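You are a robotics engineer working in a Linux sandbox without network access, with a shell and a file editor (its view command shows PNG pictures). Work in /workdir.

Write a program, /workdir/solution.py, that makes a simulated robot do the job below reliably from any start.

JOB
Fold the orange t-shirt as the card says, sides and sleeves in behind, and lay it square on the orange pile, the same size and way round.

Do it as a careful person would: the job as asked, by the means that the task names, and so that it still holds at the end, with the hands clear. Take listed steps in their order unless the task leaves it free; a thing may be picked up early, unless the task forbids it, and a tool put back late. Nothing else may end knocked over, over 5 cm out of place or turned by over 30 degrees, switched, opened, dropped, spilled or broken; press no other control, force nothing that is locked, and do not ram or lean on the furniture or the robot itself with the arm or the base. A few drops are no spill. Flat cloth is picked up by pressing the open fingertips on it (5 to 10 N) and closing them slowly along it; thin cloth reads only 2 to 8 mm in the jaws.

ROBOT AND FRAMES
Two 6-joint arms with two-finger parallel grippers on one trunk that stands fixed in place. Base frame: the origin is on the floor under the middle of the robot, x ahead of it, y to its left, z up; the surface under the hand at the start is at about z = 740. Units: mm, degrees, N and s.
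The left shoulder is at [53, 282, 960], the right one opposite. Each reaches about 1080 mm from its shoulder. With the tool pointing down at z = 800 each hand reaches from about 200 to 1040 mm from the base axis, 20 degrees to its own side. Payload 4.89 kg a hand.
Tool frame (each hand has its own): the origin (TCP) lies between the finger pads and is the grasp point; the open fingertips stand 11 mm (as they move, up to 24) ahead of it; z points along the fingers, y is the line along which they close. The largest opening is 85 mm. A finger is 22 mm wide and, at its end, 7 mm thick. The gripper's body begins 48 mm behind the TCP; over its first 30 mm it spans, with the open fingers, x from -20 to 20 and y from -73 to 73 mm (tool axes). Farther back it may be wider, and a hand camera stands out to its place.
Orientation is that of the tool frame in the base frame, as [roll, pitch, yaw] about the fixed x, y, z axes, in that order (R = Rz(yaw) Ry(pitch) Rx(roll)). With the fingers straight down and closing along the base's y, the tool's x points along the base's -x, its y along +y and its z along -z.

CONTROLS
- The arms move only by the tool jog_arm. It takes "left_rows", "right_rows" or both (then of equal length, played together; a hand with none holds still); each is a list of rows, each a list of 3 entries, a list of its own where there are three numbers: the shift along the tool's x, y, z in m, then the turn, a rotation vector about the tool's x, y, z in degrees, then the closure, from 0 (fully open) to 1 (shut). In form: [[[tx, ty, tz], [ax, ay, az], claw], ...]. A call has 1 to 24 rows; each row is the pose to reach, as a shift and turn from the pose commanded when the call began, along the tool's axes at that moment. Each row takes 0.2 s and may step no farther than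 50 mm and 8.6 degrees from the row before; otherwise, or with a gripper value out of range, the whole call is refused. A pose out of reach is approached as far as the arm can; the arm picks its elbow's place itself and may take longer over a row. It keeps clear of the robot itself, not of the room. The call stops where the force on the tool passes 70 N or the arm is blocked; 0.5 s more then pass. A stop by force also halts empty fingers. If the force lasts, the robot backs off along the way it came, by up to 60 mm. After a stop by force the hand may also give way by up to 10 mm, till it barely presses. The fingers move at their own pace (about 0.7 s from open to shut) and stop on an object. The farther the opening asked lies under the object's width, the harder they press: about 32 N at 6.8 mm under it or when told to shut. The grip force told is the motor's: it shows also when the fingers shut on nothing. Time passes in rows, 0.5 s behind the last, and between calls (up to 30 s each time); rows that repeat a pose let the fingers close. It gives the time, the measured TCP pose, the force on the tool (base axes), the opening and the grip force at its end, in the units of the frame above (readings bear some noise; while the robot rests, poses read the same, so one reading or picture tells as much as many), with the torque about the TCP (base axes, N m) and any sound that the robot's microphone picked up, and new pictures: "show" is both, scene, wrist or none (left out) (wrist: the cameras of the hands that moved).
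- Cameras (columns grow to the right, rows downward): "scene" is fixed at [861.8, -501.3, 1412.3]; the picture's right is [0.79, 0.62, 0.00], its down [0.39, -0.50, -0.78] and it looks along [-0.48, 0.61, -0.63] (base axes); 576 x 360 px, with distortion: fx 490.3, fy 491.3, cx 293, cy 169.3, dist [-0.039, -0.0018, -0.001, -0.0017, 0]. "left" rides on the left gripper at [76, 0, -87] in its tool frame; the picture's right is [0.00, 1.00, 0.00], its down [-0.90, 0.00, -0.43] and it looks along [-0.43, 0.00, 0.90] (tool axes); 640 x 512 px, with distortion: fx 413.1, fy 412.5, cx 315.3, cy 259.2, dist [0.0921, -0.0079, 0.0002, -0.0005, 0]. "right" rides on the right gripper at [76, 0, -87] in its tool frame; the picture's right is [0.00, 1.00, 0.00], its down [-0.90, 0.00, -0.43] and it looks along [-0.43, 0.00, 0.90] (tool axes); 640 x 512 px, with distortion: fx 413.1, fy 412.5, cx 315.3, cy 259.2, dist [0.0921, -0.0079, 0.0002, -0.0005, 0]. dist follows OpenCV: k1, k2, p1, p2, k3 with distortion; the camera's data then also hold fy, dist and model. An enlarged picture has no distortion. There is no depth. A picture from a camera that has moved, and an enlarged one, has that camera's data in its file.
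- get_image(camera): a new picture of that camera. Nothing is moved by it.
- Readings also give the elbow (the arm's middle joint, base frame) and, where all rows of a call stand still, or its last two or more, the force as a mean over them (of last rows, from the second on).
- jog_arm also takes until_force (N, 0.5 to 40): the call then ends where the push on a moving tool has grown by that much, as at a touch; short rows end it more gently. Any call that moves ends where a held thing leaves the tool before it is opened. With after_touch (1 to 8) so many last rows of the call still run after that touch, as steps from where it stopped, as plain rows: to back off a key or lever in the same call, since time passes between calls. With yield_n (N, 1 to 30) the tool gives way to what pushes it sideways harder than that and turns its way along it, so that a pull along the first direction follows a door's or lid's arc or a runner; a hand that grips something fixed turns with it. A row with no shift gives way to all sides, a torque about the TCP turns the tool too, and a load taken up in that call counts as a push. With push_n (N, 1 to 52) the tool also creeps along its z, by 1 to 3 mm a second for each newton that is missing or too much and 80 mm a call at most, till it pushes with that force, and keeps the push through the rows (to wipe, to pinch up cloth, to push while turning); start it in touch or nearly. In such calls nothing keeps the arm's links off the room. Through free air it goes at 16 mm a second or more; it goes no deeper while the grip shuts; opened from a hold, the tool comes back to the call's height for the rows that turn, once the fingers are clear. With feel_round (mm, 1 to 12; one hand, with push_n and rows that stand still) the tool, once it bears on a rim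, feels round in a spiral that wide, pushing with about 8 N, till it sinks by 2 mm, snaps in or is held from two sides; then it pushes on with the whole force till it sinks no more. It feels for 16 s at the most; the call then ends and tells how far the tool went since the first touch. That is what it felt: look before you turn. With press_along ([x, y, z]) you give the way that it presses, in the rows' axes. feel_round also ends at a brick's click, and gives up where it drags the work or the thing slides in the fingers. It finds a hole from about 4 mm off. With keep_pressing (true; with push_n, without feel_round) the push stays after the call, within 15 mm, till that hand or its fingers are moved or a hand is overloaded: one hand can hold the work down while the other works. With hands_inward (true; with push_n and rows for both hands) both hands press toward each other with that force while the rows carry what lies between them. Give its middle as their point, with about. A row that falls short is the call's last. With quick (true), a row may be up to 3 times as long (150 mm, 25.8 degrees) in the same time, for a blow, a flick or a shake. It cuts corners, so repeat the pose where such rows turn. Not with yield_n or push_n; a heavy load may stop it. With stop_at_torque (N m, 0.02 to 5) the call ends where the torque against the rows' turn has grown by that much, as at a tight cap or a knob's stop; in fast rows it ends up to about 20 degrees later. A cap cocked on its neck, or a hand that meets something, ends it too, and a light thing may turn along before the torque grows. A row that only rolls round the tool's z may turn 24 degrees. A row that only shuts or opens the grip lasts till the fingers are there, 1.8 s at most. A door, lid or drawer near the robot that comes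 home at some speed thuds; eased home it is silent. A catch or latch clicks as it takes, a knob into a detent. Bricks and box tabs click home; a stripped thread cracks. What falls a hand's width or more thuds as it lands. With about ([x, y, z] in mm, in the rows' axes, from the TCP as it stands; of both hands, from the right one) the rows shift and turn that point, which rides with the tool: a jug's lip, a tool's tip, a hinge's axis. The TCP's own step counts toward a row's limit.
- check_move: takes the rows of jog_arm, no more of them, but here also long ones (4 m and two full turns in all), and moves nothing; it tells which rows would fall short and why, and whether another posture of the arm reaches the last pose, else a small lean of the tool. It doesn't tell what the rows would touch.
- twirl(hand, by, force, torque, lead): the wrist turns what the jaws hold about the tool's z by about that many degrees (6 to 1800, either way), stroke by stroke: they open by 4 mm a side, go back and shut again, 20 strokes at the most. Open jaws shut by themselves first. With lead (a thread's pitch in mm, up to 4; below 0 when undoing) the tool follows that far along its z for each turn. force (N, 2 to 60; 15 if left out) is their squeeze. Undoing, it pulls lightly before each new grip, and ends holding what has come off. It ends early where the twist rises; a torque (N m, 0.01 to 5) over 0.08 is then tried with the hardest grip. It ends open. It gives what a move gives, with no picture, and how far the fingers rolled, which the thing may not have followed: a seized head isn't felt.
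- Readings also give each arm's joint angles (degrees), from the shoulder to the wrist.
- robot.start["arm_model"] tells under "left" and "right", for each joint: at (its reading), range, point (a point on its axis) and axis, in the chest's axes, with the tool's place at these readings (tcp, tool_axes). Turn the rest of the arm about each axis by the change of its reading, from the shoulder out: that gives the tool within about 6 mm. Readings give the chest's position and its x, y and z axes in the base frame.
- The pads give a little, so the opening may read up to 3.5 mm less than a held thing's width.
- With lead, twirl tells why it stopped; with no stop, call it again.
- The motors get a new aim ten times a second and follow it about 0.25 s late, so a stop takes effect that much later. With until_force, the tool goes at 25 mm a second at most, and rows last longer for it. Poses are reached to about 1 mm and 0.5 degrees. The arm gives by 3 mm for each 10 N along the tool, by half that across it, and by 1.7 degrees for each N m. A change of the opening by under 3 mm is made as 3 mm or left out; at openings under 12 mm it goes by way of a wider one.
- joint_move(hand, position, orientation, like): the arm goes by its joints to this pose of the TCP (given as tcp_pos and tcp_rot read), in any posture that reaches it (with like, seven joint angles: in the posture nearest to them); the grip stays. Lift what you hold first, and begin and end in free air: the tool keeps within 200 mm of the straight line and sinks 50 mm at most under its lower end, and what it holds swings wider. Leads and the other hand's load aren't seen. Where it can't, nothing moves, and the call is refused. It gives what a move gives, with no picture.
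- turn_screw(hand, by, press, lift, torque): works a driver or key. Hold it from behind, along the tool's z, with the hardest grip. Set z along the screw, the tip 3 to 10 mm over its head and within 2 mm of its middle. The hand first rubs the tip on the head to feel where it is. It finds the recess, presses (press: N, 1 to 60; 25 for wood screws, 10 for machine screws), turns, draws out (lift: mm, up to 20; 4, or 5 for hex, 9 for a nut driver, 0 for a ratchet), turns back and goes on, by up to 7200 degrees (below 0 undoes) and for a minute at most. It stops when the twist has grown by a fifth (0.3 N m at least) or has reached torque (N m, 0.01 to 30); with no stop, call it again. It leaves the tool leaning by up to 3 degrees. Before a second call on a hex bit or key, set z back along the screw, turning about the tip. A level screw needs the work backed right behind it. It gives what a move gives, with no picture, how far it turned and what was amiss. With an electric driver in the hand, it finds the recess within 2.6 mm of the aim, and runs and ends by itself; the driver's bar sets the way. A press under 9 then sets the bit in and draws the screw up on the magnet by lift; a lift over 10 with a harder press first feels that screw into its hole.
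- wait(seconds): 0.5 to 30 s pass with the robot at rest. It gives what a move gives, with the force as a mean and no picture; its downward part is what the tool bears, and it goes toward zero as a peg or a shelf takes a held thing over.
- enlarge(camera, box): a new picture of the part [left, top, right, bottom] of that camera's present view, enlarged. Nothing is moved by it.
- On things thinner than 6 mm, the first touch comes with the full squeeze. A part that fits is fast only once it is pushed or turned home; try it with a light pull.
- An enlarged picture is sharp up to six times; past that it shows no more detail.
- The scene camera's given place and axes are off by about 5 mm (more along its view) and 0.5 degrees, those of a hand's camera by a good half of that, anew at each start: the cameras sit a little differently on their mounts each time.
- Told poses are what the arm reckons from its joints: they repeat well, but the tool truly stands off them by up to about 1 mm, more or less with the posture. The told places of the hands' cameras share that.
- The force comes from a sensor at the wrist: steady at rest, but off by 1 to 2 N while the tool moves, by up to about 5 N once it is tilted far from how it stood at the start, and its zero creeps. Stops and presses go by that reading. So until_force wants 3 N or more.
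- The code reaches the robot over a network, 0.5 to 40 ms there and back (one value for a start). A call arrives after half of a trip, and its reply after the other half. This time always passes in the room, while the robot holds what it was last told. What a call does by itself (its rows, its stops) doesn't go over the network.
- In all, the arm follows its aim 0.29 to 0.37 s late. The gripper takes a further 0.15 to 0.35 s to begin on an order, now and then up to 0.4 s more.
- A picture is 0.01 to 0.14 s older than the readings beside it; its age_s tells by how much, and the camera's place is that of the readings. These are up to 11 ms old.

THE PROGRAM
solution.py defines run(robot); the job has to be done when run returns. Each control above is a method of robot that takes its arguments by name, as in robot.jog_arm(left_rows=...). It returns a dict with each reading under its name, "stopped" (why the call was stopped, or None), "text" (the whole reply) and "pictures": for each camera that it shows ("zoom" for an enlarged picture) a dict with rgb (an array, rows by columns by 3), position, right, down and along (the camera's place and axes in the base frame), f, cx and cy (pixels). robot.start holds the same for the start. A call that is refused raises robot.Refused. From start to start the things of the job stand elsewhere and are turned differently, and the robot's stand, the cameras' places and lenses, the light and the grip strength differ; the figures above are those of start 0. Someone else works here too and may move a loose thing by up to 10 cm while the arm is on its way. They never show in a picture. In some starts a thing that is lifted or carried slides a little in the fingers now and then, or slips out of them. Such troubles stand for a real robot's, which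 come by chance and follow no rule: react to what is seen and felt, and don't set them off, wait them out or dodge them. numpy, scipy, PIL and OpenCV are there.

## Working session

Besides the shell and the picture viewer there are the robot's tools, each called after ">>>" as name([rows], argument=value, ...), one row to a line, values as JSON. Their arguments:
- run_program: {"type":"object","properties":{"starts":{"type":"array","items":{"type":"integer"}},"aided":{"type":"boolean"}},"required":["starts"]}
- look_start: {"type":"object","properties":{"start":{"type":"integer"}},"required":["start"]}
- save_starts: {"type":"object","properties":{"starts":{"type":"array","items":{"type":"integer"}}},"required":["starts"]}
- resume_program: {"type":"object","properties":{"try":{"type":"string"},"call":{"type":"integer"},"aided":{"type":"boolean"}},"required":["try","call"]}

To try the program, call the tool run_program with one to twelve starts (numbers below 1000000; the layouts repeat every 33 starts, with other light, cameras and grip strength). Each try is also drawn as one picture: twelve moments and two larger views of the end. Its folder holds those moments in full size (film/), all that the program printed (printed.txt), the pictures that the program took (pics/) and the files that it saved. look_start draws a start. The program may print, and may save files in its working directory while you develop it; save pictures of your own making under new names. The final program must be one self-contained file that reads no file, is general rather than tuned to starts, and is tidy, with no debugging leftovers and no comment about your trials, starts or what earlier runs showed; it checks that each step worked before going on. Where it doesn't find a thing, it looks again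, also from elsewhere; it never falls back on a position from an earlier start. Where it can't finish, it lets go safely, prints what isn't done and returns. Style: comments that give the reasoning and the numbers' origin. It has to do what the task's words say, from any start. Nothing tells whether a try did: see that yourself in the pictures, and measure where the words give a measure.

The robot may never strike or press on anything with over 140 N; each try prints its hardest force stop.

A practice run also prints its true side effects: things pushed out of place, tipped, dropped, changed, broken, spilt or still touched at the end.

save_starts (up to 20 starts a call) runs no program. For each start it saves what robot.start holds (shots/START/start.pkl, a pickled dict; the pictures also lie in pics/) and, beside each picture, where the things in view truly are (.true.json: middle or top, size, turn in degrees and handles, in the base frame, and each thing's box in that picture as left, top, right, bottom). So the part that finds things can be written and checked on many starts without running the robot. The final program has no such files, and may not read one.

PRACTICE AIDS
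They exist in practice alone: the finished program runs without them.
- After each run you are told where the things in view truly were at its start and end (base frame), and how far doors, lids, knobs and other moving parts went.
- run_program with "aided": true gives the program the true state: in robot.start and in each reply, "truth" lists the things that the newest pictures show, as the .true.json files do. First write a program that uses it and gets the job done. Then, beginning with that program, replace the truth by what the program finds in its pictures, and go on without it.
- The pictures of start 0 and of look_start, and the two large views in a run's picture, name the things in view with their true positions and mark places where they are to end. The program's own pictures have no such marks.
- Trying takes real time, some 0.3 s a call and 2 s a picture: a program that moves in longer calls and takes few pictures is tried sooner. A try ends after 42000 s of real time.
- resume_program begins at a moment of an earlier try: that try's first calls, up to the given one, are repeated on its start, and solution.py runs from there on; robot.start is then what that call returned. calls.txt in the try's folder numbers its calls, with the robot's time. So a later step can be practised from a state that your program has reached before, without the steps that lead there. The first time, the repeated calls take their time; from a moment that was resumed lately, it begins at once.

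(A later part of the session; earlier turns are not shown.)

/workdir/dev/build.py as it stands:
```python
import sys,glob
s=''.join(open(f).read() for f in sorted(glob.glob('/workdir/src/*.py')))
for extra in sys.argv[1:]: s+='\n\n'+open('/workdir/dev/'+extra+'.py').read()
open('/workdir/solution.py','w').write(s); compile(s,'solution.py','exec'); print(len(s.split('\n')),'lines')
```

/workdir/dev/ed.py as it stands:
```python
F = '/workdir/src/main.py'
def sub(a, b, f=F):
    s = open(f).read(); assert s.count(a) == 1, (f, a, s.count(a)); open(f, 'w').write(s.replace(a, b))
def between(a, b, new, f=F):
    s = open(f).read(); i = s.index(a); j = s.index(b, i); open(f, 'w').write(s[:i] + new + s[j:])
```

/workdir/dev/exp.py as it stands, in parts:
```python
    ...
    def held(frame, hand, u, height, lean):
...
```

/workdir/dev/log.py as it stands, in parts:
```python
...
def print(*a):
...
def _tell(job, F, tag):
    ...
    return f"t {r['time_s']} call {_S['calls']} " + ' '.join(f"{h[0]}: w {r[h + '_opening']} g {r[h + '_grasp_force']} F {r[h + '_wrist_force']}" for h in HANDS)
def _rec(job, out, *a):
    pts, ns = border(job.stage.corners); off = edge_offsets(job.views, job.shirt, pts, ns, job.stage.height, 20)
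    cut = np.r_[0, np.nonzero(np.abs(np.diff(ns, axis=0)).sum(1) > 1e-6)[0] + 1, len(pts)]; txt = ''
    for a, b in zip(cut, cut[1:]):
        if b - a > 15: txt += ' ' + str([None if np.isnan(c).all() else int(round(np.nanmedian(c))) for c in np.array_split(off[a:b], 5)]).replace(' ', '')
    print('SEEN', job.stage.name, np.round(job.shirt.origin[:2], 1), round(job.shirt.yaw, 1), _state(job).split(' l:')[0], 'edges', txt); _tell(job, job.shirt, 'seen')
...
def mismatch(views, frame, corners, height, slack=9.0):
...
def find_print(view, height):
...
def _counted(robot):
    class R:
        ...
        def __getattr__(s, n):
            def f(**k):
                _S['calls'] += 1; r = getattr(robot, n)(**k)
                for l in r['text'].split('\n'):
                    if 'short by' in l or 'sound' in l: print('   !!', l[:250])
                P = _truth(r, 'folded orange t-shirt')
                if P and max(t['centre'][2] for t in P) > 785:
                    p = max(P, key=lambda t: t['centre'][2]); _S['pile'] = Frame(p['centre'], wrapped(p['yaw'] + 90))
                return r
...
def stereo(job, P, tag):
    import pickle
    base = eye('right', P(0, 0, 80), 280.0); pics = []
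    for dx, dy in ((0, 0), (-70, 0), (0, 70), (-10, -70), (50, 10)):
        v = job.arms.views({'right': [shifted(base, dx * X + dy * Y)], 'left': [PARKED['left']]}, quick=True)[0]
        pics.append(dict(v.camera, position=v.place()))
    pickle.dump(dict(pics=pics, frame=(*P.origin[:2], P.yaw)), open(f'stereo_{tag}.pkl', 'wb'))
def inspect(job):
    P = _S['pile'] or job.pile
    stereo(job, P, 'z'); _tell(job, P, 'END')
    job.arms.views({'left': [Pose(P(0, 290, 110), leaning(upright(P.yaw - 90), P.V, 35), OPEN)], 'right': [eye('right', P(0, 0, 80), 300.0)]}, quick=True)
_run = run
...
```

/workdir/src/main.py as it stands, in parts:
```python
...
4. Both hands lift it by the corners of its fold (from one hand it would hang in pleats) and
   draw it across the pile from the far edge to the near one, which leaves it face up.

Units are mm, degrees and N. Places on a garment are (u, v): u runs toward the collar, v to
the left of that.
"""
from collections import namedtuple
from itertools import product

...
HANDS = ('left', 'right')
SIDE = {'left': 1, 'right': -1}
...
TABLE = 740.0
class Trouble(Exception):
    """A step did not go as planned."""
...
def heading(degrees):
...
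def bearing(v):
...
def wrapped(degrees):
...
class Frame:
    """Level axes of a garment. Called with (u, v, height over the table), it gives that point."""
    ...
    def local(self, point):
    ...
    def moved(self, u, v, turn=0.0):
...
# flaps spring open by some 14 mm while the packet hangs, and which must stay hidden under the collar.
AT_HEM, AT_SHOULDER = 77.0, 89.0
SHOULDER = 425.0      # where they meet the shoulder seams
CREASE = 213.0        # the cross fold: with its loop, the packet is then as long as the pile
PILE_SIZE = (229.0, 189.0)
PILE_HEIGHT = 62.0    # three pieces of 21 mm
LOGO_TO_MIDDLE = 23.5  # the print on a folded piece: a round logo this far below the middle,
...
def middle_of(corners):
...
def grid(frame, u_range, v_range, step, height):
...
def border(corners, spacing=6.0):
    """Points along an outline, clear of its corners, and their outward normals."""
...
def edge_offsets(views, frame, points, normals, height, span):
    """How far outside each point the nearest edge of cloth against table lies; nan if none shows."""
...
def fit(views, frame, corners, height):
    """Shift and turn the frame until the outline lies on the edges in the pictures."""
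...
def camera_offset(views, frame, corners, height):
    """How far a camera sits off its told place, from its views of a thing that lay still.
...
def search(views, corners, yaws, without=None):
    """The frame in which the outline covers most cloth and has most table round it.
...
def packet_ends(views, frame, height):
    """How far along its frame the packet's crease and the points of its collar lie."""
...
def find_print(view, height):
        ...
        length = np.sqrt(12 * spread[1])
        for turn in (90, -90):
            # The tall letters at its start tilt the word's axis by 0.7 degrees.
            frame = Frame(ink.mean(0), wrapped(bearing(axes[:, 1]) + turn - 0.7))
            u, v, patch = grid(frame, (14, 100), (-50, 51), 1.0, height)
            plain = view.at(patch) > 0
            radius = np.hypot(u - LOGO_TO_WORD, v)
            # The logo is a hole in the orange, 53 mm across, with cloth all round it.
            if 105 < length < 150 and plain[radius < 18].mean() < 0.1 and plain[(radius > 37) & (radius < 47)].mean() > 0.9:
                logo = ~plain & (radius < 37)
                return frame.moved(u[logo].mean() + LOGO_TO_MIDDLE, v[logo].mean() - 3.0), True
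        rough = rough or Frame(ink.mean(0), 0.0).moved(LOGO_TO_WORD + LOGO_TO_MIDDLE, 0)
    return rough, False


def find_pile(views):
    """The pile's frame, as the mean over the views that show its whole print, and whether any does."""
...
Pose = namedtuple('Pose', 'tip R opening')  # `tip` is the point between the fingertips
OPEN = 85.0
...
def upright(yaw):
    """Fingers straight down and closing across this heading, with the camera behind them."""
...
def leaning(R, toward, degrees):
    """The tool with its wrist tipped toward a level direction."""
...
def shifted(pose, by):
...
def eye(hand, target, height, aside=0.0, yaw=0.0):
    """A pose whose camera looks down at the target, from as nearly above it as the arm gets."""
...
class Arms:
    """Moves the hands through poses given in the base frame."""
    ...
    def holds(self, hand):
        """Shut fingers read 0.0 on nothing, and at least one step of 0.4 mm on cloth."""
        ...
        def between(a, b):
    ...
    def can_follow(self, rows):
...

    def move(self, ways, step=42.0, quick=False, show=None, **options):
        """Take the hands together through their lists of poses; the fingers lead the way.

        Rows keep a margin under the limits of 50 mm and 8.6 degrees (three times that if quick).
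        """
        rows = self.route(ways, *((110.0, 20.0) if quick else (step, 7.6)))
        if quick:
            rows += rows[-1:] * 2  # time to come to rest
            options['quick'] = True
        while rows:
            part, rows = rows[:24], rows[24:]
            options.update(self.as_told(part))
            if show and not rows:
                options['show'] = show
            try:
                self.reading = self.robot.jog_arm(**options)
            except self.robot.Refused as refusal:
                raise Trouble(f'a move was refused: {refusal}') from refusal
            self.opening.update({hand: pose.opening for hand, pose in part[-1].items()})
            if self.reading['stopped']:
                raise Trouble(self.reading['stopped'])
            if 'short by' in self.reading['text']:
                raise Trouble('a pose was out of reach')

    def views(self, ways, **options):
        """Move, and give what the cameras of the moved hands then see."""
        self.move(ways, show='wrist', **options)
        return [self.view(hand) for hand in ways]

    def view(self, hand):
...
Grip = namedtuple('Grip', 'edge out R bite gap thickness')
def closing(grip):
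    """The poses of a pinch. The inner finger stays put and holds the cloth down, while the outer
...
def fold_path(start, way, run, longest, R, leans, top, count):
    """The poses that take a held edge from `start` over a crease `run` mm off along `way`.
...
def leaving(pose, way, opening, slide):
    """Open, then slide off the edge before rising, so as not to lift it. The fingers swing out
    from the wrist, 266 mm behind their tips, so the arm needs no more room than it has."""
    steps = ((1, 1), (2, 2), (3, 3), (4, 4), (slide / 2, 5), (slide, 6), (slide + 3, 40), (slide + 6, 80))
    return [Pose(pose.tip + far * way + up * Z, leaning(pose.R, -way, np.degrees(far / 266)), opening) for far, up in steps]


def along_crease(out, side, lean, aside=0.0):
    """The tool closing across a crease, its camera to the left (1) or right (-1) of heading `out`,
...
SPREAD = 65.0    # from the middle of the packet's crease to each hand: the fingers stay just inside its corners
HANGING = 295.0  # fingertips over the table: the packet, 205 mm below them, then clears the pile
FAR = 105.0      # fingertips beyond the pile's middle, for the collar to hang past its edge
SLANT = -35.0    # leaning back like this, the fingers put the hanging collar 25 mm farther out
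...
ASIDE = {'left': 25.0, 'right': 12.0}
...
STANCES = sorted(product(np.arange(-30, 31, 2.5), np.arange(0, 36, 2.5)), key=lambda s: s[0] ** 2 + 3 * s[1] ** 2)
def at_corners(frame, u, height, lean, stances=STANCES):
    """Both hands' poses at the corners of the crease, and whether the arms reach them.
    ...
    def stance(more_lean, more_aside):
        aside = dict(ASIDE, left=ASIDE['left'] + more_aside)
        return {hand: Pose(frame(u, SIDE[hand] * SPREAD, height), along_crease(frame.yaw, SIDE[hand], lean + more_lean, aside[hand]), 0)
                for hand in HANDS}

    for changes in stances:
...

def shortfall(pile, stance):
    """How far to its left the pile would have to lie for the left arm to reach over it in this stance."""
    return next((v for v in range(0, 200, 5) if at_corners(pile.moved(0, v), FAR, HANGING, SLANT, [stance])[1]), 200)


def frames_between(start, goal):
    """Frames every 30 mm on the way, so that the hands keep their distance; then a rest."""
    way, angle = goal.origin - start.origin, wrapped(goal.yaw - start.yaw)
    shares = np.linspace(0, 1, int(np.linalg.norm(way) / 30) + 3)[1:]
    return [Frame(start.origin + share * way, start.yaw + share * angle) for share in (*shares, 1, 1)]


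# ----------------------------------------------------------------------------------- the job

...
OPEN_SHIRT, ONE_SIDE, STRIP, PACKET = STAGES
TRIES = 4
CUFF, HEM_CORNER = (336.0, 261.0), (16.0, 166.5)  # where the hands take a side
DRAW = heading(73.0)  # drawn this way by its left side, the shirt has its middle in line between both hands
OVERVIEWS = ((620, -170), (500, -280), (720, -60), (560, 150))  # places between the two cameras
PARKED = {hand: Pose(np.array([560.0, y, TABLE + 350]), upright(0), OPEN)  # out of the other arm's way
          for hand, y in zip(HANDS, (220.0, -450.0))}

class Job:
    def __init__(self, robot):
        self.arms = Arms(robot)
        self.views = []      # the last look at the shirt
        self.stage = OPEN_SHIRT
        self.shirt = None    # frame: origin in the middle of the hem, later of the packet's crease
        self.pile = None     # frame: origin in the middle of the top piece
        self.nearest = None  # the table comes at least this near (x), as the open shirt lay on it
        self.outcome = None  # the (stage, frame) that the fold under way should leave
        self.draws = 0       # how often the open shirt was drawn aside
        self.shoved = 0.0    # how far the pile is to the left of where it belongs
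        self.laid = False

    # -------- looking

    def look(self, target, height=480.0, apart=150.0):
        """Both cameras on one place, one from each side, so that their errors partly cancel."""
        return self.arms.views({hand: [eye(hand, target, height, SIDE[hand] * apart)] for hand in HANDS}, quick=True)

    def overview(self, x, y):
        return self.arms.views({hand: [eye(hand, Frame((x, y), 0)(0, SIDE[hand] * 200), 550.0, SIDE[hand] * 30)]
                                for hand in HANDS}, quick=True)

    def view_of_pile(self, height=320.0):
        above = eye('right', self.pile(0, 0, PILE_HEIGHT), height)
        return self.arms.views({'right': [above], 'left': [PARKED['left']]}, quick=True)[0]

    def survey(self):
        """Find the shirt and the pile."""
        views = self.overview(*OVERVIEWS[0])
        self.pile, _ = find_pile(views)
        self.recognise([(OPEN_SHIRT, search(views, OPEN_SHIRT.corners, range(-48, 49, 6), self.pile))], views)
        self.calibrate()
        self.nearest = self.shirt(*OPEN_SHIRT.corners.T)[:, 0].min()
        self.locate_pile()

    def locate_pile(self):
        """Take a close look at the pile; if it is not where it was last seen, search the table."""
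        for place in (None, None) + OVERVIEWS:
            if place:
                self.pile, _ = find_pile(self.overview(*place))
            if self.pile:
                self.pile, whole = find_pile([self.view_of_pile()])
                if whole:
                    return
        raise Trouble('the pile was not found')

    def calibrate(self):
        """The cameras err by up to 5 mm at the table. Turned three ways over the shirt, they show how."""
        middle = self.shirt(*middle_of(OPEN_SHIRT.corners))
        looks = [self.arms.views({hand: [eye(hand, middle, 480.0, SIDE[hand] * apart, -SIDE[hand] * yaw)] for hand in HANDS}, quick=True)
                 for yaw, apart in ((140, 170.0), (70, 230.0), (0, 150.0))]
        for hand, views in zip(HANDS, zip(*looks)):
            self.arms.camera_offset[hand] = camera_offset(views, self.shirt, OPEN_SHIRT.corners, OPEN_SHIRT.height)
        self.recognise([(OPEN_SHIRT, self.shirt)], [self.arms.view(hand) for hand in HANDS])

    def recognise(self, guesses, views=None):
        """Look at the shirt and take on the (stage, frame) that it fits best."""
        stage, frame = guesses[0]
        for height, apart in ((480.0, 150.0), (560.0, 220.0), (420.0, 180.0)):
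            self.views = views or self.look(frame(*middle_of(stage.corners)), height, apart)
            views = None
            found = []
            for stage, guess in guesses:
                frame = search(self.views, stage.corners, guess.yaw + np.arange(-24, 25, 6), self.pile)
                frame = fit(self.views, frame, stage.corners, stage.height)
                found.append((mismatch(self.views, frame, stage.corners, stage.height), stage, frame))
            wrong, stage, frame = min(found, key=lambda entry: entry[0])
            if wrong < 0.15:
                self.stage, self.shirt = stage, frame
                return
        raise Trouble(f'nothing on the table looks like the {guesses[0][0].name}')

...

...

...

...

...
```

View /workdir/dev/v.png

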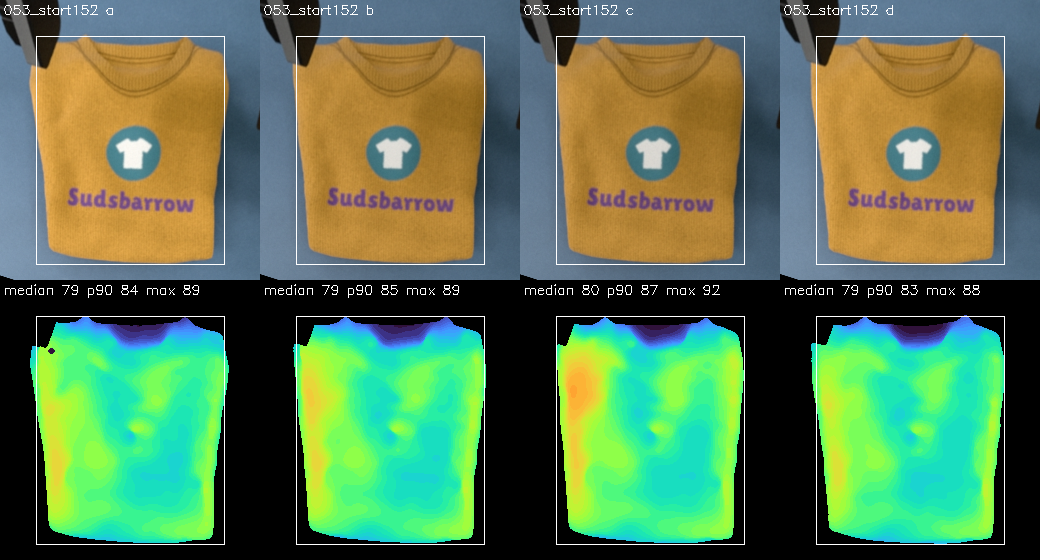

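```bash
cd /workdir && cat > dev/tuck.py <<'EOF'
def run(robot):
    job = Job(_counted(robot)); arms = job.arms
    x = robot.start['right_tcp_pos'][0]
    P, off = ((Frame((521, -348), 24), (-0.3, -3.3, -11.3)) if x < 600 else (Frame((711, -395), 19), (2.0, -0.3, 6.2)))
    job.pile = P; arms.camera_offset['right'] = np.array(off)
    R = upright(P.yaw + 90)
    def at(u, v, h): return Pose(P(u, v, PILE_HEIGHT + h), R, 20.0)
    def tuck(side, to, us):
        arms.move({'right': [at(us[0], side * 130, 80)]}, quick=True)
        way = [at(us[0], side * 130, 4)] * 2
        for u in us:
            way += [at(u, side * 125, 4), at(u, side * 115, 4)] + [at(u, side * (to + 11), 4)] * 3 + [at(u, side * 125, 4)]
        arms.move({'right': way + [at(us[-1], side * 130, 80)]}, step=20.0)
    for side in (-1, 1): tuck(side, 82, (40, 85))
    stereo(job, P, 'b'); _tell(job, P, 'END b')
    for side in (-1, 1): tuck(side, 82, (40, 85))
    stereo(job, P, 'c'); _tell(job, P, 'END c')
    for side in (-1, 1): tuck(side, 77, (60, 85))
    stereo(job, P, 'd'); _tell(job, P, 'END d')
EOF
python3 dev/build.py log tuck
```

```text
1053 lines
```

>>> resume_program(try="049_start161", call=53, aided=true)

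```text
start 161: the program ran to its end; ended at 221 s after 33 calls; force stops 0; side effects: none; picture: runs/054_start161/film.png
truly, at the start (base frame, mm): orange t-shirt middle [606.0, 179.0, 742.0], its own corners (two of the hem, then the upper outer ends) [[410.0, -28.0, 742.0], [347.0, 299.0, 742.0], [672.0, 448.0, 743.0], [766.0, -47.0, 743.0]], the middle of its top edge [805.0, 217.0, 742.0], 100% lying open; folded orange t-shirt middle [521.0, -348.0, 792.0], turned -66.0 degrees; folded orange t-shirt middle [523.0, -346.0, 771.0], turned -65.0 degrees; folded orange t-shirt middle [521.0, -352.0, 750.0], turned -67.0 degrees
truly, at the end (base frame, mm): orange t-shirt middle [507.0, -351.0, 813.0], its own corners (two of the hem, then the upper outer ends) [[579.0, -280.0, 812.0], [607.0, -351.0, 807.0], [523.0, -277.0, 819.0], [578.0, -378.0, 815.0]], the middle of its top edge [615.0, -298.0, 804.0], 28% lying open; folded orange t-shirt middle [523.0, -346.0, 771.0], turned -65.0 degrees
      END b truth own [[80, 39, 72], [77, -38, 67], [31, 64, 78], [39, -52, 73]] neck [107, 8, 64] corners [[102, -84, 70], [100, 88, 76], [-117, 83, 78], [-115, -80, 72]] top 90.0
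      END c truth own [[80, 39, 72], [77, -38, 67], [31, 64, 78], [39, -52, 73]] neck [106, 7, 64] corners [[101, -83, 69], [100, 88, 78], [-117, 83, 78], [-115, -80, 82]] top 91.0
      END d truth own [[81, 39, 72], [77, -38, 67], [31, 64, 79], [40, -51, 75]] neck [106, 7, 64] corners [[101, -82, 69], [101, 87, 78], [-117, 83, 78], [-115, -80, 72]] top 91.0
```

>>> resume_program(try="049_start157", call=52, aided=true)

```text
start 157: the program ran to its end; ended at 222 s after 33 calls; force stops 0; side effects: none; picture: runs/055_start157/film.png
truly, at the start (base frame, mm): orange t-shirt middle [750.0, 114.0, 742.0], its own corners (two of the hem, then the upper outer ends) [[543.0, -82.0, 742.0], [499.0, 248.0, 742.0], [831.0, 379.0, 743.0], [897.0, -121.0, 743.0]], the middle of its top edge [951.0, 140.0, 742.0], 100% lying open; folded orange t-shirt middle [711.0, -395.0, 792.0], turned -71.0 degrees; folded orange t-shirt middle [715.0, -390.0, 771.0], turned -70.0 degrees
truly, at the end (base frame, mm): orange t-shirt middle [708.0, -397.0, 814.0], its own corners (two of the hem, then the upper outer ends) [[777.0, -327.0, 808.0], [794.0, -409.0, 810.0], [740.0, -332.0, 825.0], [789.0, -410.0, 814.0]], the middle of its top edge [821.0, -375.0, 804.0], 27% lying open; folded orange t-shirt middle [711.0, -395.0, 792.0], turned -71.0 degrees; folded orange t-shirt middle [715.0, -390.0, 771.0], turned -70.0 degrees
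      END b truth own [[84, 45, 68], [74, -40, 67], [48, 50, 84], [70, -40, 72]] neck [110, -16, 64] corners [[102, -90, 75], [105, 92, 71], [-96, 86, 79], [-114, -77, 83]] top 94.0
      END c truth own [[84, 45, 68], [74, -40, 67], [48, 50, 84], [70, -40, 72]] neck [110, -16, 64] corners [[101, -90, 76], [103, 90, 69], [-96, 86, 79], [-114, -77, 83]] top 94.0
      END d truth own [[85, 43, 68], [74, -40, 70], [48, 50, 85], [69, -40, 74]] neck [111, -17, 64] corners [[100, -88, 79], [109, 83, 74], [-96, 86, 79], [-114, -77, 83]] top 94.0
```

```bash
cd /workdir && N=4 python3 dev/stereo.py 049_start161 054 049_start157 055 | sed 's/out L.*fill/fill/'
```

```text
049_start161 z | len 234 wid 193 med 175 low 168 out 7/12 yaw 1.6 v0 5 | u -123..110 v -92..100 fill 0.88 median 84 p90 86 max 89
054_start161 b | len 234 wid 181 med 173 low 168 out 3/6 yaw 0.9 v0 4 | u -123..110 v -86..94 fill 0.91 median 85 p90 88 max 92
054_start161 c | len 234 wid 179 med 173 low 168 out 2/5 yaw 0.7 v0 4 | u -123..110 v -85..92 fill 0.93 median 85 p90 88 max 93
054_start161 d | len 234 wid 178 med 172 low 168 out 2/4 yaw 0.4 v0 4 | u -123..110 v -85..92 fill 0.92 median 85 p90 88 max 92
049_start157 z | len 230 wid 196 med 178 low 168 out 10/8 yaw -1.3 v0 -2 | u -117..112 v -101..94 fill 0.88 median 85 p90 89 max 93
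055_start157 b | len 229 wid 188 med 177 low 168 out 5/6 yaw -1.0 v0 -1 | u -117..111 v -96..91 fill 0.89 median 85 p90 90 max 94
055_start157 c | len 229 wid 185 med 177 low 168 out 4/4 yaw -0.9 v0 -1 | u -117..111 v -94..90 fill 0.90 median 85 p90 90 max 93
055_start157 d | len 230 wid 183 med 176 low 168 out 3/4 yaw -0.7 v0 -1 | u -117..112 v -92..89 fill 0.91 median 85 p90 92 max 94
```

View /workdir/dev/v.png

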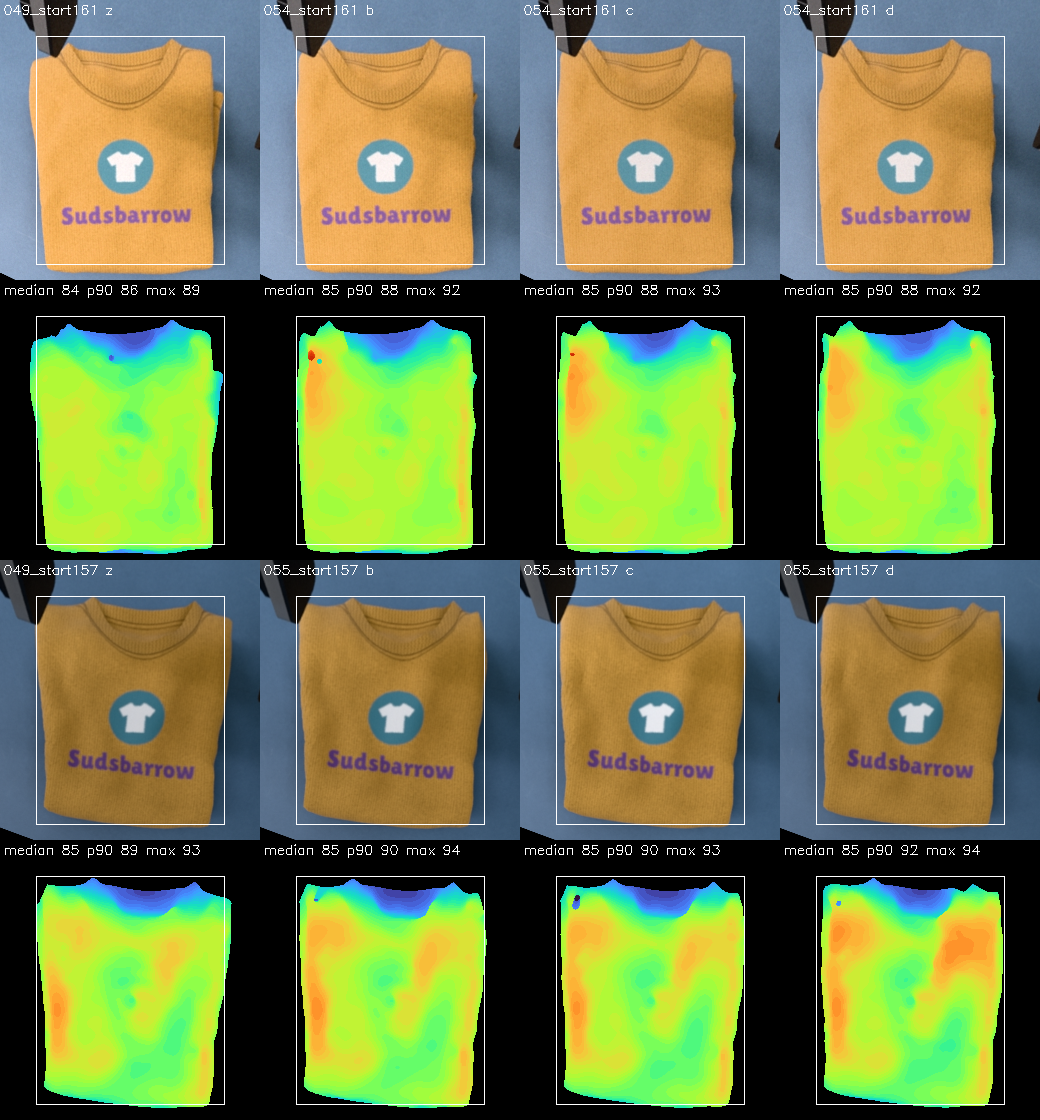

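```bash
cd /workdir && cp src/main.py dev/main_049.bak && PYTHONPATH=dev python3 - <<'EOF'
from ed import *
sub("AT_HEM, AT_SHOULDER = 77.0, 89.0","AT_HEM, AT_SHOULDER = 76.0, 88.5")
sub('''   draw it across the pile from the far edge to the near one, which leaves it face up.
''','''   draw it across the pile from the far edge to the near one, which leaves it face up.
5. One hand pats it flat and nudges its sides straight.

A shirt too near the table's edge or the pile is first drawn aside. A pile too far off for the
left arm is slid nearer for step 4, and back afterwards. After every step the hand cameras tell
which stage the shirt is in and where it lies, and the next step is chosen from that.
''')
# ---- lenient moves
sub('''    def move(self, ways, step=42.0, quick=False, show=None, **options):
        """Take the hands together through their lists of poses; the fingers lead the way.

        Rows keep a margin under the limits of 50 mm and 8.6 degrees (three times that if quick).
        """''','''    def move(self, ways, step=42.0, quick=False, show=None, exact=True, **options):
        """Take the hands together through their lists of poses; the fingers lead the way.

        Rows keep a margin under the limits of 50 mm and 8.6 degrees (three times that if quick).
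        Unless the move has to be `exact`, it will do that an arm gets as near as it can.
        """''')
sub("""            if 'short by' in self.reading['text']:
                raise Trouble('a pose was out of reach')""","""            if exact and 'short by' in self.reading['text']:
                raise Trouble('a pose was out of reach')""")
sub('''    def views(self, ways, **options):
        """Move, and give what the cameras of the moved hands then see."""
        self.move(ways, show='wrist', **options)
        return [self.view(hand) for hand in ways]
''','''    def views(self, poses):
        """Go through free air to a pose for each hand, and give what their cameras see there."""
        self.move({hand: [pose] for hand, pose in poses.items()}, quick=True, show='wrist', exact=False)
        return [self.view(hand) for hand in poses]
''')
between('def frames_between(start, goal):','# ----------------------------------------------------------------------------------- the job','''def gliding(start, goal):
    """(frame, share of the way) for each row of a move with a soft start and end: a swing would
    shake the flaps of the hanging packet loose. With a frame for each row, the hands stay in step."""
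    way, angle = goal.origin - start.origin, wrapped(goal.yaw - start.yaw)
    shares = (1 - np.cos(np.linspace(0, np.pi, max(16, int(np.linalg.norm(way) / 24))))) / 2
    return [(Frame(start.origin + share * way, start.yaw + share * angle), share) for share in (*shares[1:], 1)]


''')
s=open('src/main.py').read()
i=s.index('class Job:')
open('src/main.py','w').write(s[:i]+'''class Job:
    def __init__(self, robot):
        self.arms = Arms(robot)
        self.views = []      # the last look at the shirt
        self.stage = OPEN_SHIRT
        self.shirt = None    # frame: origin in the middle of the hem, later of the packet's crease
        self.pile = None     # frame: origin in the middle of the top piece
        self.home = None     # the pile's frame before it was slid nearer
        self.nearest = None  # the table comes at least this near (x), as the open shirt lay on it
        self.outcome = None  # the (stage, frame) that the step under way should leave
        self.grips = {}      # the last pinch,
        self.trail = []      # and the poses that the hands have passed since
        self.draws = 0       # how often the open shirt was drawn aside
        self.laid = False    # whether the packet is on the pile

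    # -------- looking

    def look(self, target, height=480.0, apart=150.0, yaw=0.0):
        """Both cameras on one place, one from each side, so that their errors partly cancel."""
        return self.arms.views({hand: eye(hand, target, height, SIDE[hand] * apart, -SIDE[hand] * yaw)
                                for hand in HANDS})

    def overview(self, x, y):
        """The cameras side by side and high up: together they cover a metre of the table."""
        return self.arms.views({hand: eye(hand, Frame((x, y), 0)(0, SIDE[hand] * 200), 550.0, SIDE[hand] * 30)
                                for hand in HANDS})

    def view_of_pile(self, height=320.0):
        above = eye('right', self.pile(0, 0, PILE_HEIGHT), height)
        return self.arms.views({'right': above, 'left': PARKED['left']})[0]

    def survey(self):
        """Find the shirt and the pile."""
        for place in OVERVIEWS:
            views = self.overview(*place)
            self.pile = find_pile(views)[0] or self.pile
            rough = search(views, OPEN_SHIRT.corners, range(-48, 49, 6), self.pile)
            if self.recognise([(OPEN_SHIRT, rough)], views):
                break
        else:
            raise Trouble('no open shirt was found')
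        self.calibrate()
        self.nearest = self.shirt(*OPEN_SHIRT.corners.T)[:, 0].min()
        self.locate_pile()

    def locate_pile(self):
        """Take a close look at the pile; if it is not where it was last seen, search the table."""
        for place in (None, None) + OVERVIEWS:
            if place:
                self.pile, _ = find_pile(self.overview(*place))
            if self.pile:
                self.pile, whole = find_pile([self.view_of_pile()])
                if whole:
                    return
        raise Trouble('the pile was not found')

    def calibrate(self):
        """The cameras err by up to 5 mm at the table. Turned three ways over the shirt, they show how."""
        middle = self.shirt(*middle_of(OPEN_SHIRT.corners))
        looks = [self.look(middle, apart=apart, yaw=yaw) for yaw, apart in ((140, 170.0), (70, 230.0), (0, 150.0))]
        for hand, views in zip(HANDS, zip(*looks)):
            self.arms.camera_offset[hand] = camera_offset(views, self.shirt, OPEN_SHIRT.corners, OPEN_SHIRT.height)
        if not self.recognise([(OPEN_SHIRT, self.shirt)], [self.arms.view(hand) for hand in HANDS]):
            raise Trouble('the open shirt was lost from view')

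    def recognise(self, guesses, views=None):
        """Look at the shirt and take on the (stage, frame) that it fits best; say whether any fits.

        The right stage misses a few hundredths of its outline, a wrong one a third or more.
        """
        stage, frame = guesses[0]
        for height, apart in ((480.0, 150.0), (560.0, 220.0), (420.0, 180.0)):
            self.views = views or self.look(frame(*middle_of(stage.corners)), height, apart)
            views = None
            found = []
            for stage, guess in guesses:
                frame = search(self.views, stage.corners, guess.yaw + np.arange(-24, 25, 6), self.pile)
                frame = fit(self.views, frame, stage.corners, stage.height)
                found.append((mismatch(self.views, frame, stage.corners, stage.height), stage, frame))
            wrong, stage, frame = min(found, key=lambda entry: entry[0])
            if wrong < 0.15:
                self.stage, self.shirt = stage, frame
                return True
        return False

    def top_of_pile(self):
        """A view of the pile from above, and the frame of the piece that is on top now."""
        for height in (340.0, 420.0):
            view = self.view_of_pile(height)
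            top, whole = find_print(view, PILE_HEIGHT + 23 if self.laid else PILE_HEIGHT - 2)
            if whole:
                # The hem fold puts the new piece's print 14 mm nearer its middle than on the others.
                return view, top.moved(-14 if self.laid else 0, 0)
        raise Trouble('the print on top of the pile does not show in full')

    # -------- taking hold and letting go

    def pinch(self, grips, push=7, deeper=6.0):
        """Take hold of the shirt's edges, after a last look from just above them.

        A hand that comes up empty tries again with a `deeper` bite. Gives the grips that held.
        """
        self.arms.move({hand: [shifted(closing(grip)[0], height * Z) for height in (90, 35)]
                        for hand, grip in grips.items()}, show='wrist')
        views = [self.arms.view(hand) for hand in grips]
        if mismatch(views, self.shirt, self.stage.corners, self.stage.height, slack=12.0) > 0.25:
            raise Trouble('the shirt is no longer where it was seen')
        self.grips = {}
        for attempt in range(3):
            trying = {hand: grip._replace(bite=grip.bite + attempt * deeper)
                      for hand, grip in grips.items() if hand not in self.grips}
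            poses = {hand: closing(grip) for hand, grip in trying.items()}
            if attempt:  # up first, and time to open
                self.arms.move({hand: [shifted(self.arms.pose(hand), 25 * Z)] + [shifted(poses[hand][0], 30 * Z)] * 3
                                for hand in poses})
            self.arms.move({hand: [shifted(poses[hand][0], 12 * Z), poses[hand][0]] for hand in poses}, step=25.0)
            self.arms.move({hand: poses[hand][:1] * 3 + poses[hand] for hand in poses}, push_n=push)
            self.grips.update({hand: grip for hand, grip in trying.items() if self.arms.holds(hand)})
            if len(self.grips) == len(grips):
                self.trail = [{hand: shifted(self.arms.pose(hand), 5 * Z) for hand in grips}]
                return self.grips
        raise Trouble('the fingers got no hold of the cloth')

    def carry(self, ways, **options):
        """Move with the cloth in both hands. If one is stopped or loses it, take it back the way it
        came and let go there, so that nothing drops and the step can be tried again."""
        self.trail += [dict(zip(ways, poses)) for poses in zip(*ways.values())]
        try:
            self.arms.move(ways, **options)
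            for hand in HANDS:
                if not self.arms.holds(hand):
                    raise Trouble(f'the {hand} hand has lost the cloth')
        except Trouble:
            reached = np.argmin([sum(np.linalg.norm(row[hand].tip - self.arms.pose(hand).tip) for hand in HANDS)
                                 for row in self.trail])
            self.arms.move({hand: [row[hand] for row in self.trail[reached::-1]] for hand in HANDS}, exact=False)
            self.let_go(self.grips['left'].out, 34.0, 40.0)
            raise

    def let_go(self, way, opening=20.0, slide=30.0):
        self.arms.move({hand: leaving(self.arms.pose(hand), way, opening, slide) for hand in self.grips}, exact=False)

    def back_off(self):
        """Open both hands where they are, and raise them apart."""
        def retreat(hand):
            pose = self.arms.pose(hand)
            pose = pose._replace(opening=max(pose.opening, 40))
            rise = max(TABLE + 180 - pose.tip[2], 0)
            return [shifted(pose, min(rise, up) * Z + SIDE[hand] * out * Y)
                    for up, out in ((1, 0), (2, 0), (3, 0), (4, 0), (45, 0), (180, 60))]

        try:
            self.arms.move({hand: retreat(hand) for hand in HANDS}, step=30.0, exact=False)
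        except Trouble as trouble:
            print('While backing off:', trouble)

    # -------- folding

    def side_grips(self, side, frame):
        """The cuff and the hem's corner. The arm of this side reaches over the other, to the sleeve."""
        out = side * frame.V
        return {hand: Grip(self.shirt(u, side * v), out, leaning(upright(frame.yaw), out, 5), bite, 12.0, 3.0)
                for hand, (u, v), bite in zip(HANDS[::side], (CUFF, HEM_CORNER), (24.0, 20.0))}

    def room_needed(self):
        """How far to draw the open shirt along DRAW, to have table under the finger that will stand
        17 mm behind the hem, and to let the hands, 50 mm wide, pass the pile. 0 if there is room."""
        _, _, strip = grid(self.shirt, (-45, -5), (-70, 71), 1.0, 0.0)
        behind = 5 + ((sum(view.at(strip) for view in self.views) < 0).mean(1) > 0.9).sum()
        for far in np.arange(0.0, 100.0, 5.0):
            shirt = self.shirt.moved(*far * DRAW[:2])
            u, v = self.pile.local(shirt(*(np.array([CUFF, HEM_CORNER]) * (1, -1)).T))
            gaps = np.hypot(np.maximum(abs(u) - PILE_SIZE[0] / 2, 0), np.maximum(abs(v) - PILE_SIZE[1] / 2, 0))
            if gaps.min() > 50 and behind + far * DRAW[0] > 24:
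                break
        return far and far + 20  # the sleeve straightens before the shirt follows

    def draw_aside(self, far):
        self.draws += 1
        grips = self.pinch(self.side_grips(1, self.shirt))
        way, out = heading(self.shirt.yaw + bearing(DRAW)), self.shirt.V
        self.outcome = OPEN_SHIRT, self.shirt.moved(*far * DRAW[:2])
        # The fingers come to trail the edge, so that it lies flat again when they open.
        self.arms.move({hand: [Pose(grip.edge - grip.bite * out + share * far * way + 6 * Z,
                                    leaning(grip.R, out, 15 * share), 0) for share in np.linspace(0, 1, 9)[1:]]
                        for hand, grip in grips.items()})
        self.let_go(out)

    def fold_side(self, side):
        crease = self.shirt.moved(0, side * AT_HEM, side * bearing((SHOULDER, AT_SHOULDER - AT_HEM)))
        out = side * crease.V
        grips = self.pinch(self.side_grips(side, crease))
        runs = {hand: (grip.edge - crease.origin) @ out - grip.bite for hand, grip in grips.items()}
        self.outcome = (ONE_SIDE if side > 0 else STRIP), self.shirt
        # At the end the fingers trail the edge so that it lies flat; the sleeve's hand, far out, less.
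        self.carry({hand: fold_path(grips[hand].edge + (1.5 - grips[hand].bite) * out, -out, runs[hand],
                                    max(runs.values()), upright(crease.yaw), (-5, lean), 12.0, 16)
                    for hand, lean in zip(HANDS[::side], (15.0, 25.0))})
        self.let_go(-out)

    def fold_hem(self):
        shirt = self.shirt
        spread = AT_HEM - 16  # the fingers, 22 mm wide, stay just inside the side creases
        R = {hand: upright(shirt.yaw - SIDE[hand] * 90) for hand in HANDS}  # cameras outward
        # The gap is narrow, as the table may end a finger's width behind the hem.
        grips = self.pinch({hand: Grip(shirt(0, SIDE[hand] * spread), -shirt.U, leaning(R[hand], -shirt.U, 10),
                                       21.0, 10.0, 3.0) for hand in HANDS})
        runs = {hand: CREASE - grip.bite + 2 for hand, grip in grips.items()}
        self.outcome = PACKET, shirt.moved(CREASE, 0)
        self.carry({hand: fold_path(shirt(CREASE - run, SIDE[hand] * spread), shirt.U, run,
                                    max(runs.values()), R[hand], (-10, 15), 20.0, 20) for hand, run in runs.items()})
        self.let_go(shirt.U)

    # -------- onto the pile

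    def measure_packet(self):
        """The frame with its origin right on the crease, and the packet's length."""
        crease, collar = packet_ends(self.views, self.shirt, PACKET.height)
        return self.shirt.moved(crease, 0), collar - crease

    def turn_round(self):
        """Slide the packet round like a trailer: pushed sideways at its crease, it turns about a
        point 160 mm behind it, and that point can only be drawn straight after the crease."""
        packet, _ = self.measure_packet()
        packet = Frame(packet(), wrapped(packet.yaw + 90) - 90)
        axle = packet(160, 0)
        final = np.clip(self.pile.yaw, -10, 10) - 180
        # The goal lies between the arms and near enough for both, but the crease (185 mm from that
        # point at its corners) stays on the table, and the collar (115 mm) clear of the pile.
        beside_pile = self.pile(*PILE_OUTLINE.T)[:, 1].max()
        goal = np.array([max(520.0, self.nearest + 175), max(-30.0, beside_pile + 135)])
        course = np.clip(bearing(axle[:2] - goal), packet.yaw - 30, min(packet.yaw + 30, 24))
        pull = max(60.0, (axle[0] - goal[0]) / heading(course)[0])
        # Each leg: the heading at its end, its length, its rows. The turn is clockwise, so that the
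        # hand passes on the side away from the pile.
        legs = [(final, 45, 28)]
        if packet.yaw > -55:  # else it has been drawn in already, and the turn was interrupted
            legs = [(course, 40, 5), (course, pull - 40, int(pull / 35))] + legs
        self.arms.move({'right': [PARKED['right']]}, quick=True)
        self.pinch({'left': Grip(packet(), -packet.U, along_crease(packet.yaw + 180, 1, 20), 24.0, 22.0, 6.0)})
        poses, yaw = [], packet.yaw
        for end, length, count in legs:
            for yaw in np.linspace(yaw, end, count + 1)[1:]:
                axle = axle - heading(yaw) * length / count
                packet = Frame(axle, yaw).moved(-160, 0)
                poses.append(Pose(packet(21, 0, 10), along_crease(yaw + 180, 1, 20), 0))
        before = self.shirt
        try:
            self.arms.move({'left': poses})
        finally:  # the packet has turned as far as the hand has, or anything less if it slipped out
            hand = self.arms.pose('left')
            self.shirt = Frame(hand.tip, bearing(hand.R[:, 0]) + 90).moved(-21, 0)
            self.outcome = PACKET, self.shirt
            if not self.arms.holds('left'):
                self.shirt = before
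        self.let_go(-packet.U, 34.0, 40.0)

    def lay_on_pile(self):
        packet, length = self.measure_packet()
        self.locate_pile()
        if shortfall(self.pile, (-20, 7.5)):  # with the hands leaning farther, the packet lands askew
            self.home = self.home or self.pile
            self.shove_pile(shortfall(self.pile, (-10, 5)))
            self.locate_pile()
        here = Frame(packet(), wrapped(packet.yaw + 180))  # heading as it will lie, face up

        def carry(points, **options):
            rows = [at_corners(*point)[0] for point in points]
            self.carry({hand: [row[hand] for row in rows] for hand in HANDS}, **options)

        self.pinch({hand: Grip(here(0, SIDE[hand] * SPREAD), here.U, along_crease(here.yaw, SIDE[hand], 12, ASIDE[hand]),
                               36.0, 16.0, 6.0) for hand in HANDS}, push=9, deeper=0)
        # Peel it off the table, back over itself.
        peel = ((-36, 40, 12), (-60, 130, 5), (-120, 200, 0), (-150, HANGING, 0))
        carry([(here, *point) for point in peel], step=35.0)
        here = here.moved(-150, 0)
        # Beside the pile, and with upright hands, the cameras see its print past the hanging packet.
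        beside = max(90, shortfall(self.pile, (0, 0), lean=0))
        for goal in (self.pile.moved(FAR, beside), self.pile.moved(FAR + 50, beside + 120)):
            carry([(frame, 0, HANGING, 0) for frame, _ in gliding(here, goal)], show='wrist')
            here = goal
            pile, whole = find_pile([self.arms.view(hand) for hand in HANDS])
            if whole:
                if np.linalg.norm(pile.origin - self.pile.origin) > 20:  # more than this slanting view errs
                    self.pile = pile
                break
        carry([(frame, 0, HANGING, SLANT * min(1, 1.3 * share))
               for frame, share in gliding(here, self.pile.moved(FAR, 0))])
        # By a near pile the left wrist would lean into the right arm; keep 8 degrees clear of that.
        ease = next((ease for ease in range(0, 30, 5) if self.can_drape(self.drape(length, ease - 8))), 30)
        carry(self.drape(length, ease), step=22.0)
        self.laid = True
        self.let_go(-self.pile.U, 34.0, 40.0)

    def drape(self, length, ease):
        """The collar sinks past the far edge (end on to the pile it would curl under) and is drawn
        up over it, which smooths both layers. The crease comes to lie 28 mm beyond the fingertips."""
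        return [(self.pile, u, PILE_HEIGHT + height, lean) for u, height, lean in (
            (FAR, 200, SLANT), (FAR - 5, 180, SLANT), (70, 160, SLANT), (25, 128, SLANT + ease / 2),
            (-20, 88, SLANT + ease), (-58, 50, ease - 28), (28 - length / 2, 18, ease - 25))]

    def can_drape(self, points):
        rows = [at_corners(*point)[0] for point in points]
        away = {hand: leaving(rows[-1][hand], -self.pile.U, 34.0, 40.0)[3:] for hand in HANDS}
        return self.arms.can_follow(rows + [dict(zip(HANDS, poses)) for poses in zip(*away.values())])

    def shove_pile(self, far):
        """Slide the pile that far to its left (below 0: right), both fingertips against its lowest piece."""
        side = -np.sign(far)
        R = along_crease(self.pile.yaw, side, 0, 20)  # tipped away, so that only the tips touch
        touch = side * (PILE_SIZE[1] / 2 + 10)         # half a finger's width from its side

        def at(v, height):
            return Pose(self.pile(0, v, height), R, OPEN)

        self.arms.move({'right': [at(touch + 25 * side, 160)], 'left': [PARKED['left']]}, quick=True)
        self.arms.move({'right': [at(touch + 25 * side, 30), at(touch + 25 * side, 8)]}, step=30.0)
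        self.arms.move({'right': [at(touch + far, 8)] * 2}, step=15.0)
        self.arms.move({'right': [at(touch + far + 30 * side, 12), at(touch + far + 30 * side, 160)]})
        self.pile = self.pile.moved(0, far)

    def put_pile_back(self):
        for _ in range(3):
            _, off = self.home.local(self.top_of_pile()[1].origin)
            if abs(off) < 15:  # about what a print on soft cloth can tell
                return
            self.pile = self.pile.moved(0, off - self.home.local(self.pile.origin)[1])
            self.shove_pile(-off)
        raise Trouble('it does not follow the fingers')

    # -------- finishing

    def pat_flat(self):
        """Press the hollows out with the open fingertips, from the fold toward the collar.

        Aimed 8 mm over the old top, they bear on the layers with 5 to 10 N.
        """
        def at(u, v, height):
            return Pose(self.pile(u, v, PILE_HEIGHT + height), upright(self.pile.yaw), OPEN)

        self.arms.move({'right': [at(-90, 0, 110)], 'left': [PARKED['left']]}, quick=True)
        for u, v in product((-90, -35, 10, 50), (-22, 22)):
            self.arms.move({'right': [at(u, v, 50)] * 2 + [at(u, v, 8)] * 3 + [at(u, v, 50)]}, step=15.0)

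    def square_up(self):
        """Nudge both sides in at the shoulders, where the folds have sprung wider while it hung.

        The fingertips pass 4 mm over the old top and stop 11 mm inside its edge, as the cloth
        springs back by 9 mm. A finger's edge leads its middle by 11 mm.
        """
        def at(u, v, height):
            return Pose(self.pile(u, v, PILE_HEIGHT + height), upright(self.pile.yaw + 90), 20.0)

        for side in (-1, 1):
            outside, inside = side * 130, side * PILE_SIZE[1] / 2
            self.arms.move({'right': [at(40, outside, 80)]}, quick=True)
            nudges = [at(u, v, 4) for u in (40, 85) for v in (outside, outside, inside, inside, inside, outside)]
            self.arms.move({'right': nudges + [at(85, outside, 80)]}, step=20.0)

    def inspect(self):
        """The print tells whether the new piece lies face up and in the middle, and the outline of
        the whole pile whether anything sticks out. The limits of 17 and 10 mm are the card's."""
        view, top = self.top_of_pile()
        off = np.abs(self.pile.local(top.origin)).max()
        beyond = edge_offsets([view], self.pile, *border(PILE_OUTLINE), PILE_HEIGHT + 14, 40)
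        out = np.sort(np.nan_to_num(beyond))[-2]  # one point alone may be noise
        report = f'it lies within {off:.0f} mm of the middle of the pile and juts out by {max(out, 0):.0f} mm'
        if off > 17 or out > 10 or abs(wrapped(top.yaw - self.pile.yaw)) > 10:
            raise Trouble(f'{report}, turned by {wrapped(top.yaw - self.pile.yaw):.0f} degrees')
        print(f'The shirt is folded; {report}.')

    # -------- the whole

    def next_step(self):
        if self.stage is OPEN_SHIRT:
            far = self.room_needed() if self.draws < 2 else 0
            if far:
                self.draw_aside(far)
            else:
                self.fold_side(1)
        elif self.stage is ONE_SIDE:
            self.fold_side(-1)
        elif self.stage is STRIP:
            self.fold_hem()
        elif abs(wrapped(self.shirt.yaw)) < 150:
            self.turn_round()
        else:
            self.lay_on_pile()

    def fold_and_lay(self):
        for _ in range(MOST_STEPS):
            self.outcome = None
            try:
                self.next_step()
            except Trouble as trouble:
                print(f'Trouble with the {self.stage.name}: {trouble}')
                self.back_off()
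            if self.laid:
                return
            if not self.recognise([guess for guess in (self.outcome, (self.stage, self.shirt)) if guess]):
                raise Trouble(f'the {self.stage.name} has lost its shape')
        raise Trouble(f'there is no getting on with the {self.stage.name}')


def run(robot):
    job = Job(robot)
    try:
        job.survey()
        job.fold_and_lay()
        job.pat_flat()
        job.square_up()
        job.inspect()
    except Trouble as trouble:
        print(f'Not done: the shirt is not neatly on its pile ({trouble}).')
        job.back_off()
    try:
        if job.home and job.pile:
            job.put_pile_back()
    except Trouble as trouble:
        print(f'Not done: the pile is not back in its place ({trouble}).')
        job.back_off()
''')
sub("TRIES = 4\n","MOST_STEPS = 12  # five to seven are needed; the rest are for trying again\n")
sub("PILE_HEIGHT = 62.0 ","PILE_OUTLINE = np.array([(-1, 1), (1, 1), (1, -1), (-1, -1)]) * PILE_SIZE / 2\nPILE_HEIGHT = 62.0 ")
between("def shortfall(pile, stance):","def gliding(",'''def shortfall(pile, stance, lean=SLANT):
    """How far to its left the pile would have to lie for the left arm to reach over it in this stance."""
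    return next((v for v in range(0, 300, 5) if at_corners(pile.moved(0, v), FAR, HANGING, lean, [stance])[1]), 300)


''')
s=open('dev/log.py').read()
s=s.replace("job.arms.views({'right': [shifted(base, dx * X + dy * Y)], 'left': [PARKED['left']]}, quick=True)[0]","job.arms.views({'right': shifted(base, dx * X + dy * Y), 'left': PARKED['left']})[0]")
s=s.replace("job.arms.views({'left': [Pose(P(0, 290, 110), leaning(upright(P.yaw - 90), P.V, 35), OPEN)], 'right': [eye('right', P(0, 0, 80), 300.0)]}, quick=True)","job.arms.views({'left': Pose(P(0, 290, 110), leaning(upright(P.yaw - 90), P.V, 35), OPEN), 'right': eye('right', P(0, 0, 80), 300.0)})")
s=s.replace("def _rec(job, out, *a):\n","def _rec(job, out, *a):\n    if not out: return print('NOT RECOGNISED')\n")
s=s.replace("if 'short by' in l or 'sound' in l: print('   !!', l[:250])","if 'short by' in l or 'sound' in l: print('   !!' if n == 'check_move' else '!!', l[:250])")
open('dev/log.py','w').write(s)
EOF
python3 dev/build.py log; python3 -m pyflakes src/main.py 2>&1 | head; awk 'length>120{print FILENAME": "FNR": "length}' src/main.py
```

```text
1116 lines
python3.13: No module named pyflakes
src/main.py: 294: 124
src/main.py: 537: 124
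src/main.py: 566: 136
src/main.py: 875: 121
```

```bash
cd /workdir && PYTHONPATH=dev python3 - <<'EOF'
from ed import *
sub('''        before = self.shirt
        try:
            self.arms.move({'left': poses})
        finally:  # the packet has turned as far as the hand has, or anything less if it slipped out
            hand = self.arms.pose('left')
            self.shirt = Frame(hand.tip, bearing(hand.R[:, 0]) + 90).moved(-21, 0)
            self.outcome = PACKET, self.shirt
            if not self.arms.holds('left'):
                self.shirt = before
''','''        try:
            self.arms.move({'left': poses})
        finally:  # a slip stops the move, so the packet has turned as far as the hand has
            hand = self.arms.pose('left')
            self.shirt = Frame(hand.tip, bearing(hand.R[:, 0]) + 90).moved(-21, 0)
''')
sub('''        for _ in range(3):
            _, off = self.home.local(self.top_of_pile()[1].origin)
''','''        """Slide the pile back until the print on its top shows that it is there."""
        self.pile = self.pile or self.home
        for _ in range(3):
            _, off = self.home.local(self.top_of_pile()[1].origin)
''')
sub("if job.home and job.pile:","if job.home:")
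sub('''            if 105 < length < 150 and plain[radius < 18].mean() < 0.1 and plain[(radius > 37) & (radius < 47)].mean() > 0.9:
''','''            ringed = plain[radius < 18].mean() < 0.1 and plain[(radius > 37) & (radius < 47)].mean() > 0.9
            if ringed and 105 < length < 150:
''')
sub('''    return [Pose(pose.tip + far * way + up * Z, leaning(pose.R, -way, np.degrees(far / 266)), opening) for far, up in steps]
''','''    return [Pose(pose.tip + far * way + up * Z, leaning(pose.R, -way, np.degrees(far / 266)), opening)
            for far, up in steps]
''')
sub('''        return {hand: Pose(frame(u, SIDE[hand] * SPREAD, height), along_crease(frame.yaw, SIDE[hand], lean + more_lean, aside[hand]), 0)
                for hand in HANDS}
''','''        return {hand: Pose(frame(u, SIDE[hand] * SPREAD, height),
                           along_crease(frame.yaw, SIDE[hand], lean + more_lean, aside[hand]), 0) for hand in HANDS}
''')
sub('''        self.pinch({hand: Grip(here(0, SIDE[hand] * SPREAD), here.U, along_crease(here.yaw, SIDE[hand], 12, ASIDE[hand]),
                               36.0, 16.0, 6.0) for hand in HANDS}, push=9, deeper=0)
''','''        self.pinch({hand: Grip(pose.tip, here.U, pose.R, 36.0, 16.0, 6.0)
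                    for hand, pose in at_corners(here, 0, 0, 12, STANCES[:1])[0].items()}, push=9, deeper=0)
''')
EOF
python3 dev/build.py log; python3 -c "print([165+k for k in (31,13,5,32,23,20,25,29,6,0,8,17)])"
```

```text
1116 lines
[196, 178, 170, 197, 188, 185, 190, 194, 171, 165, 173, 182]
```

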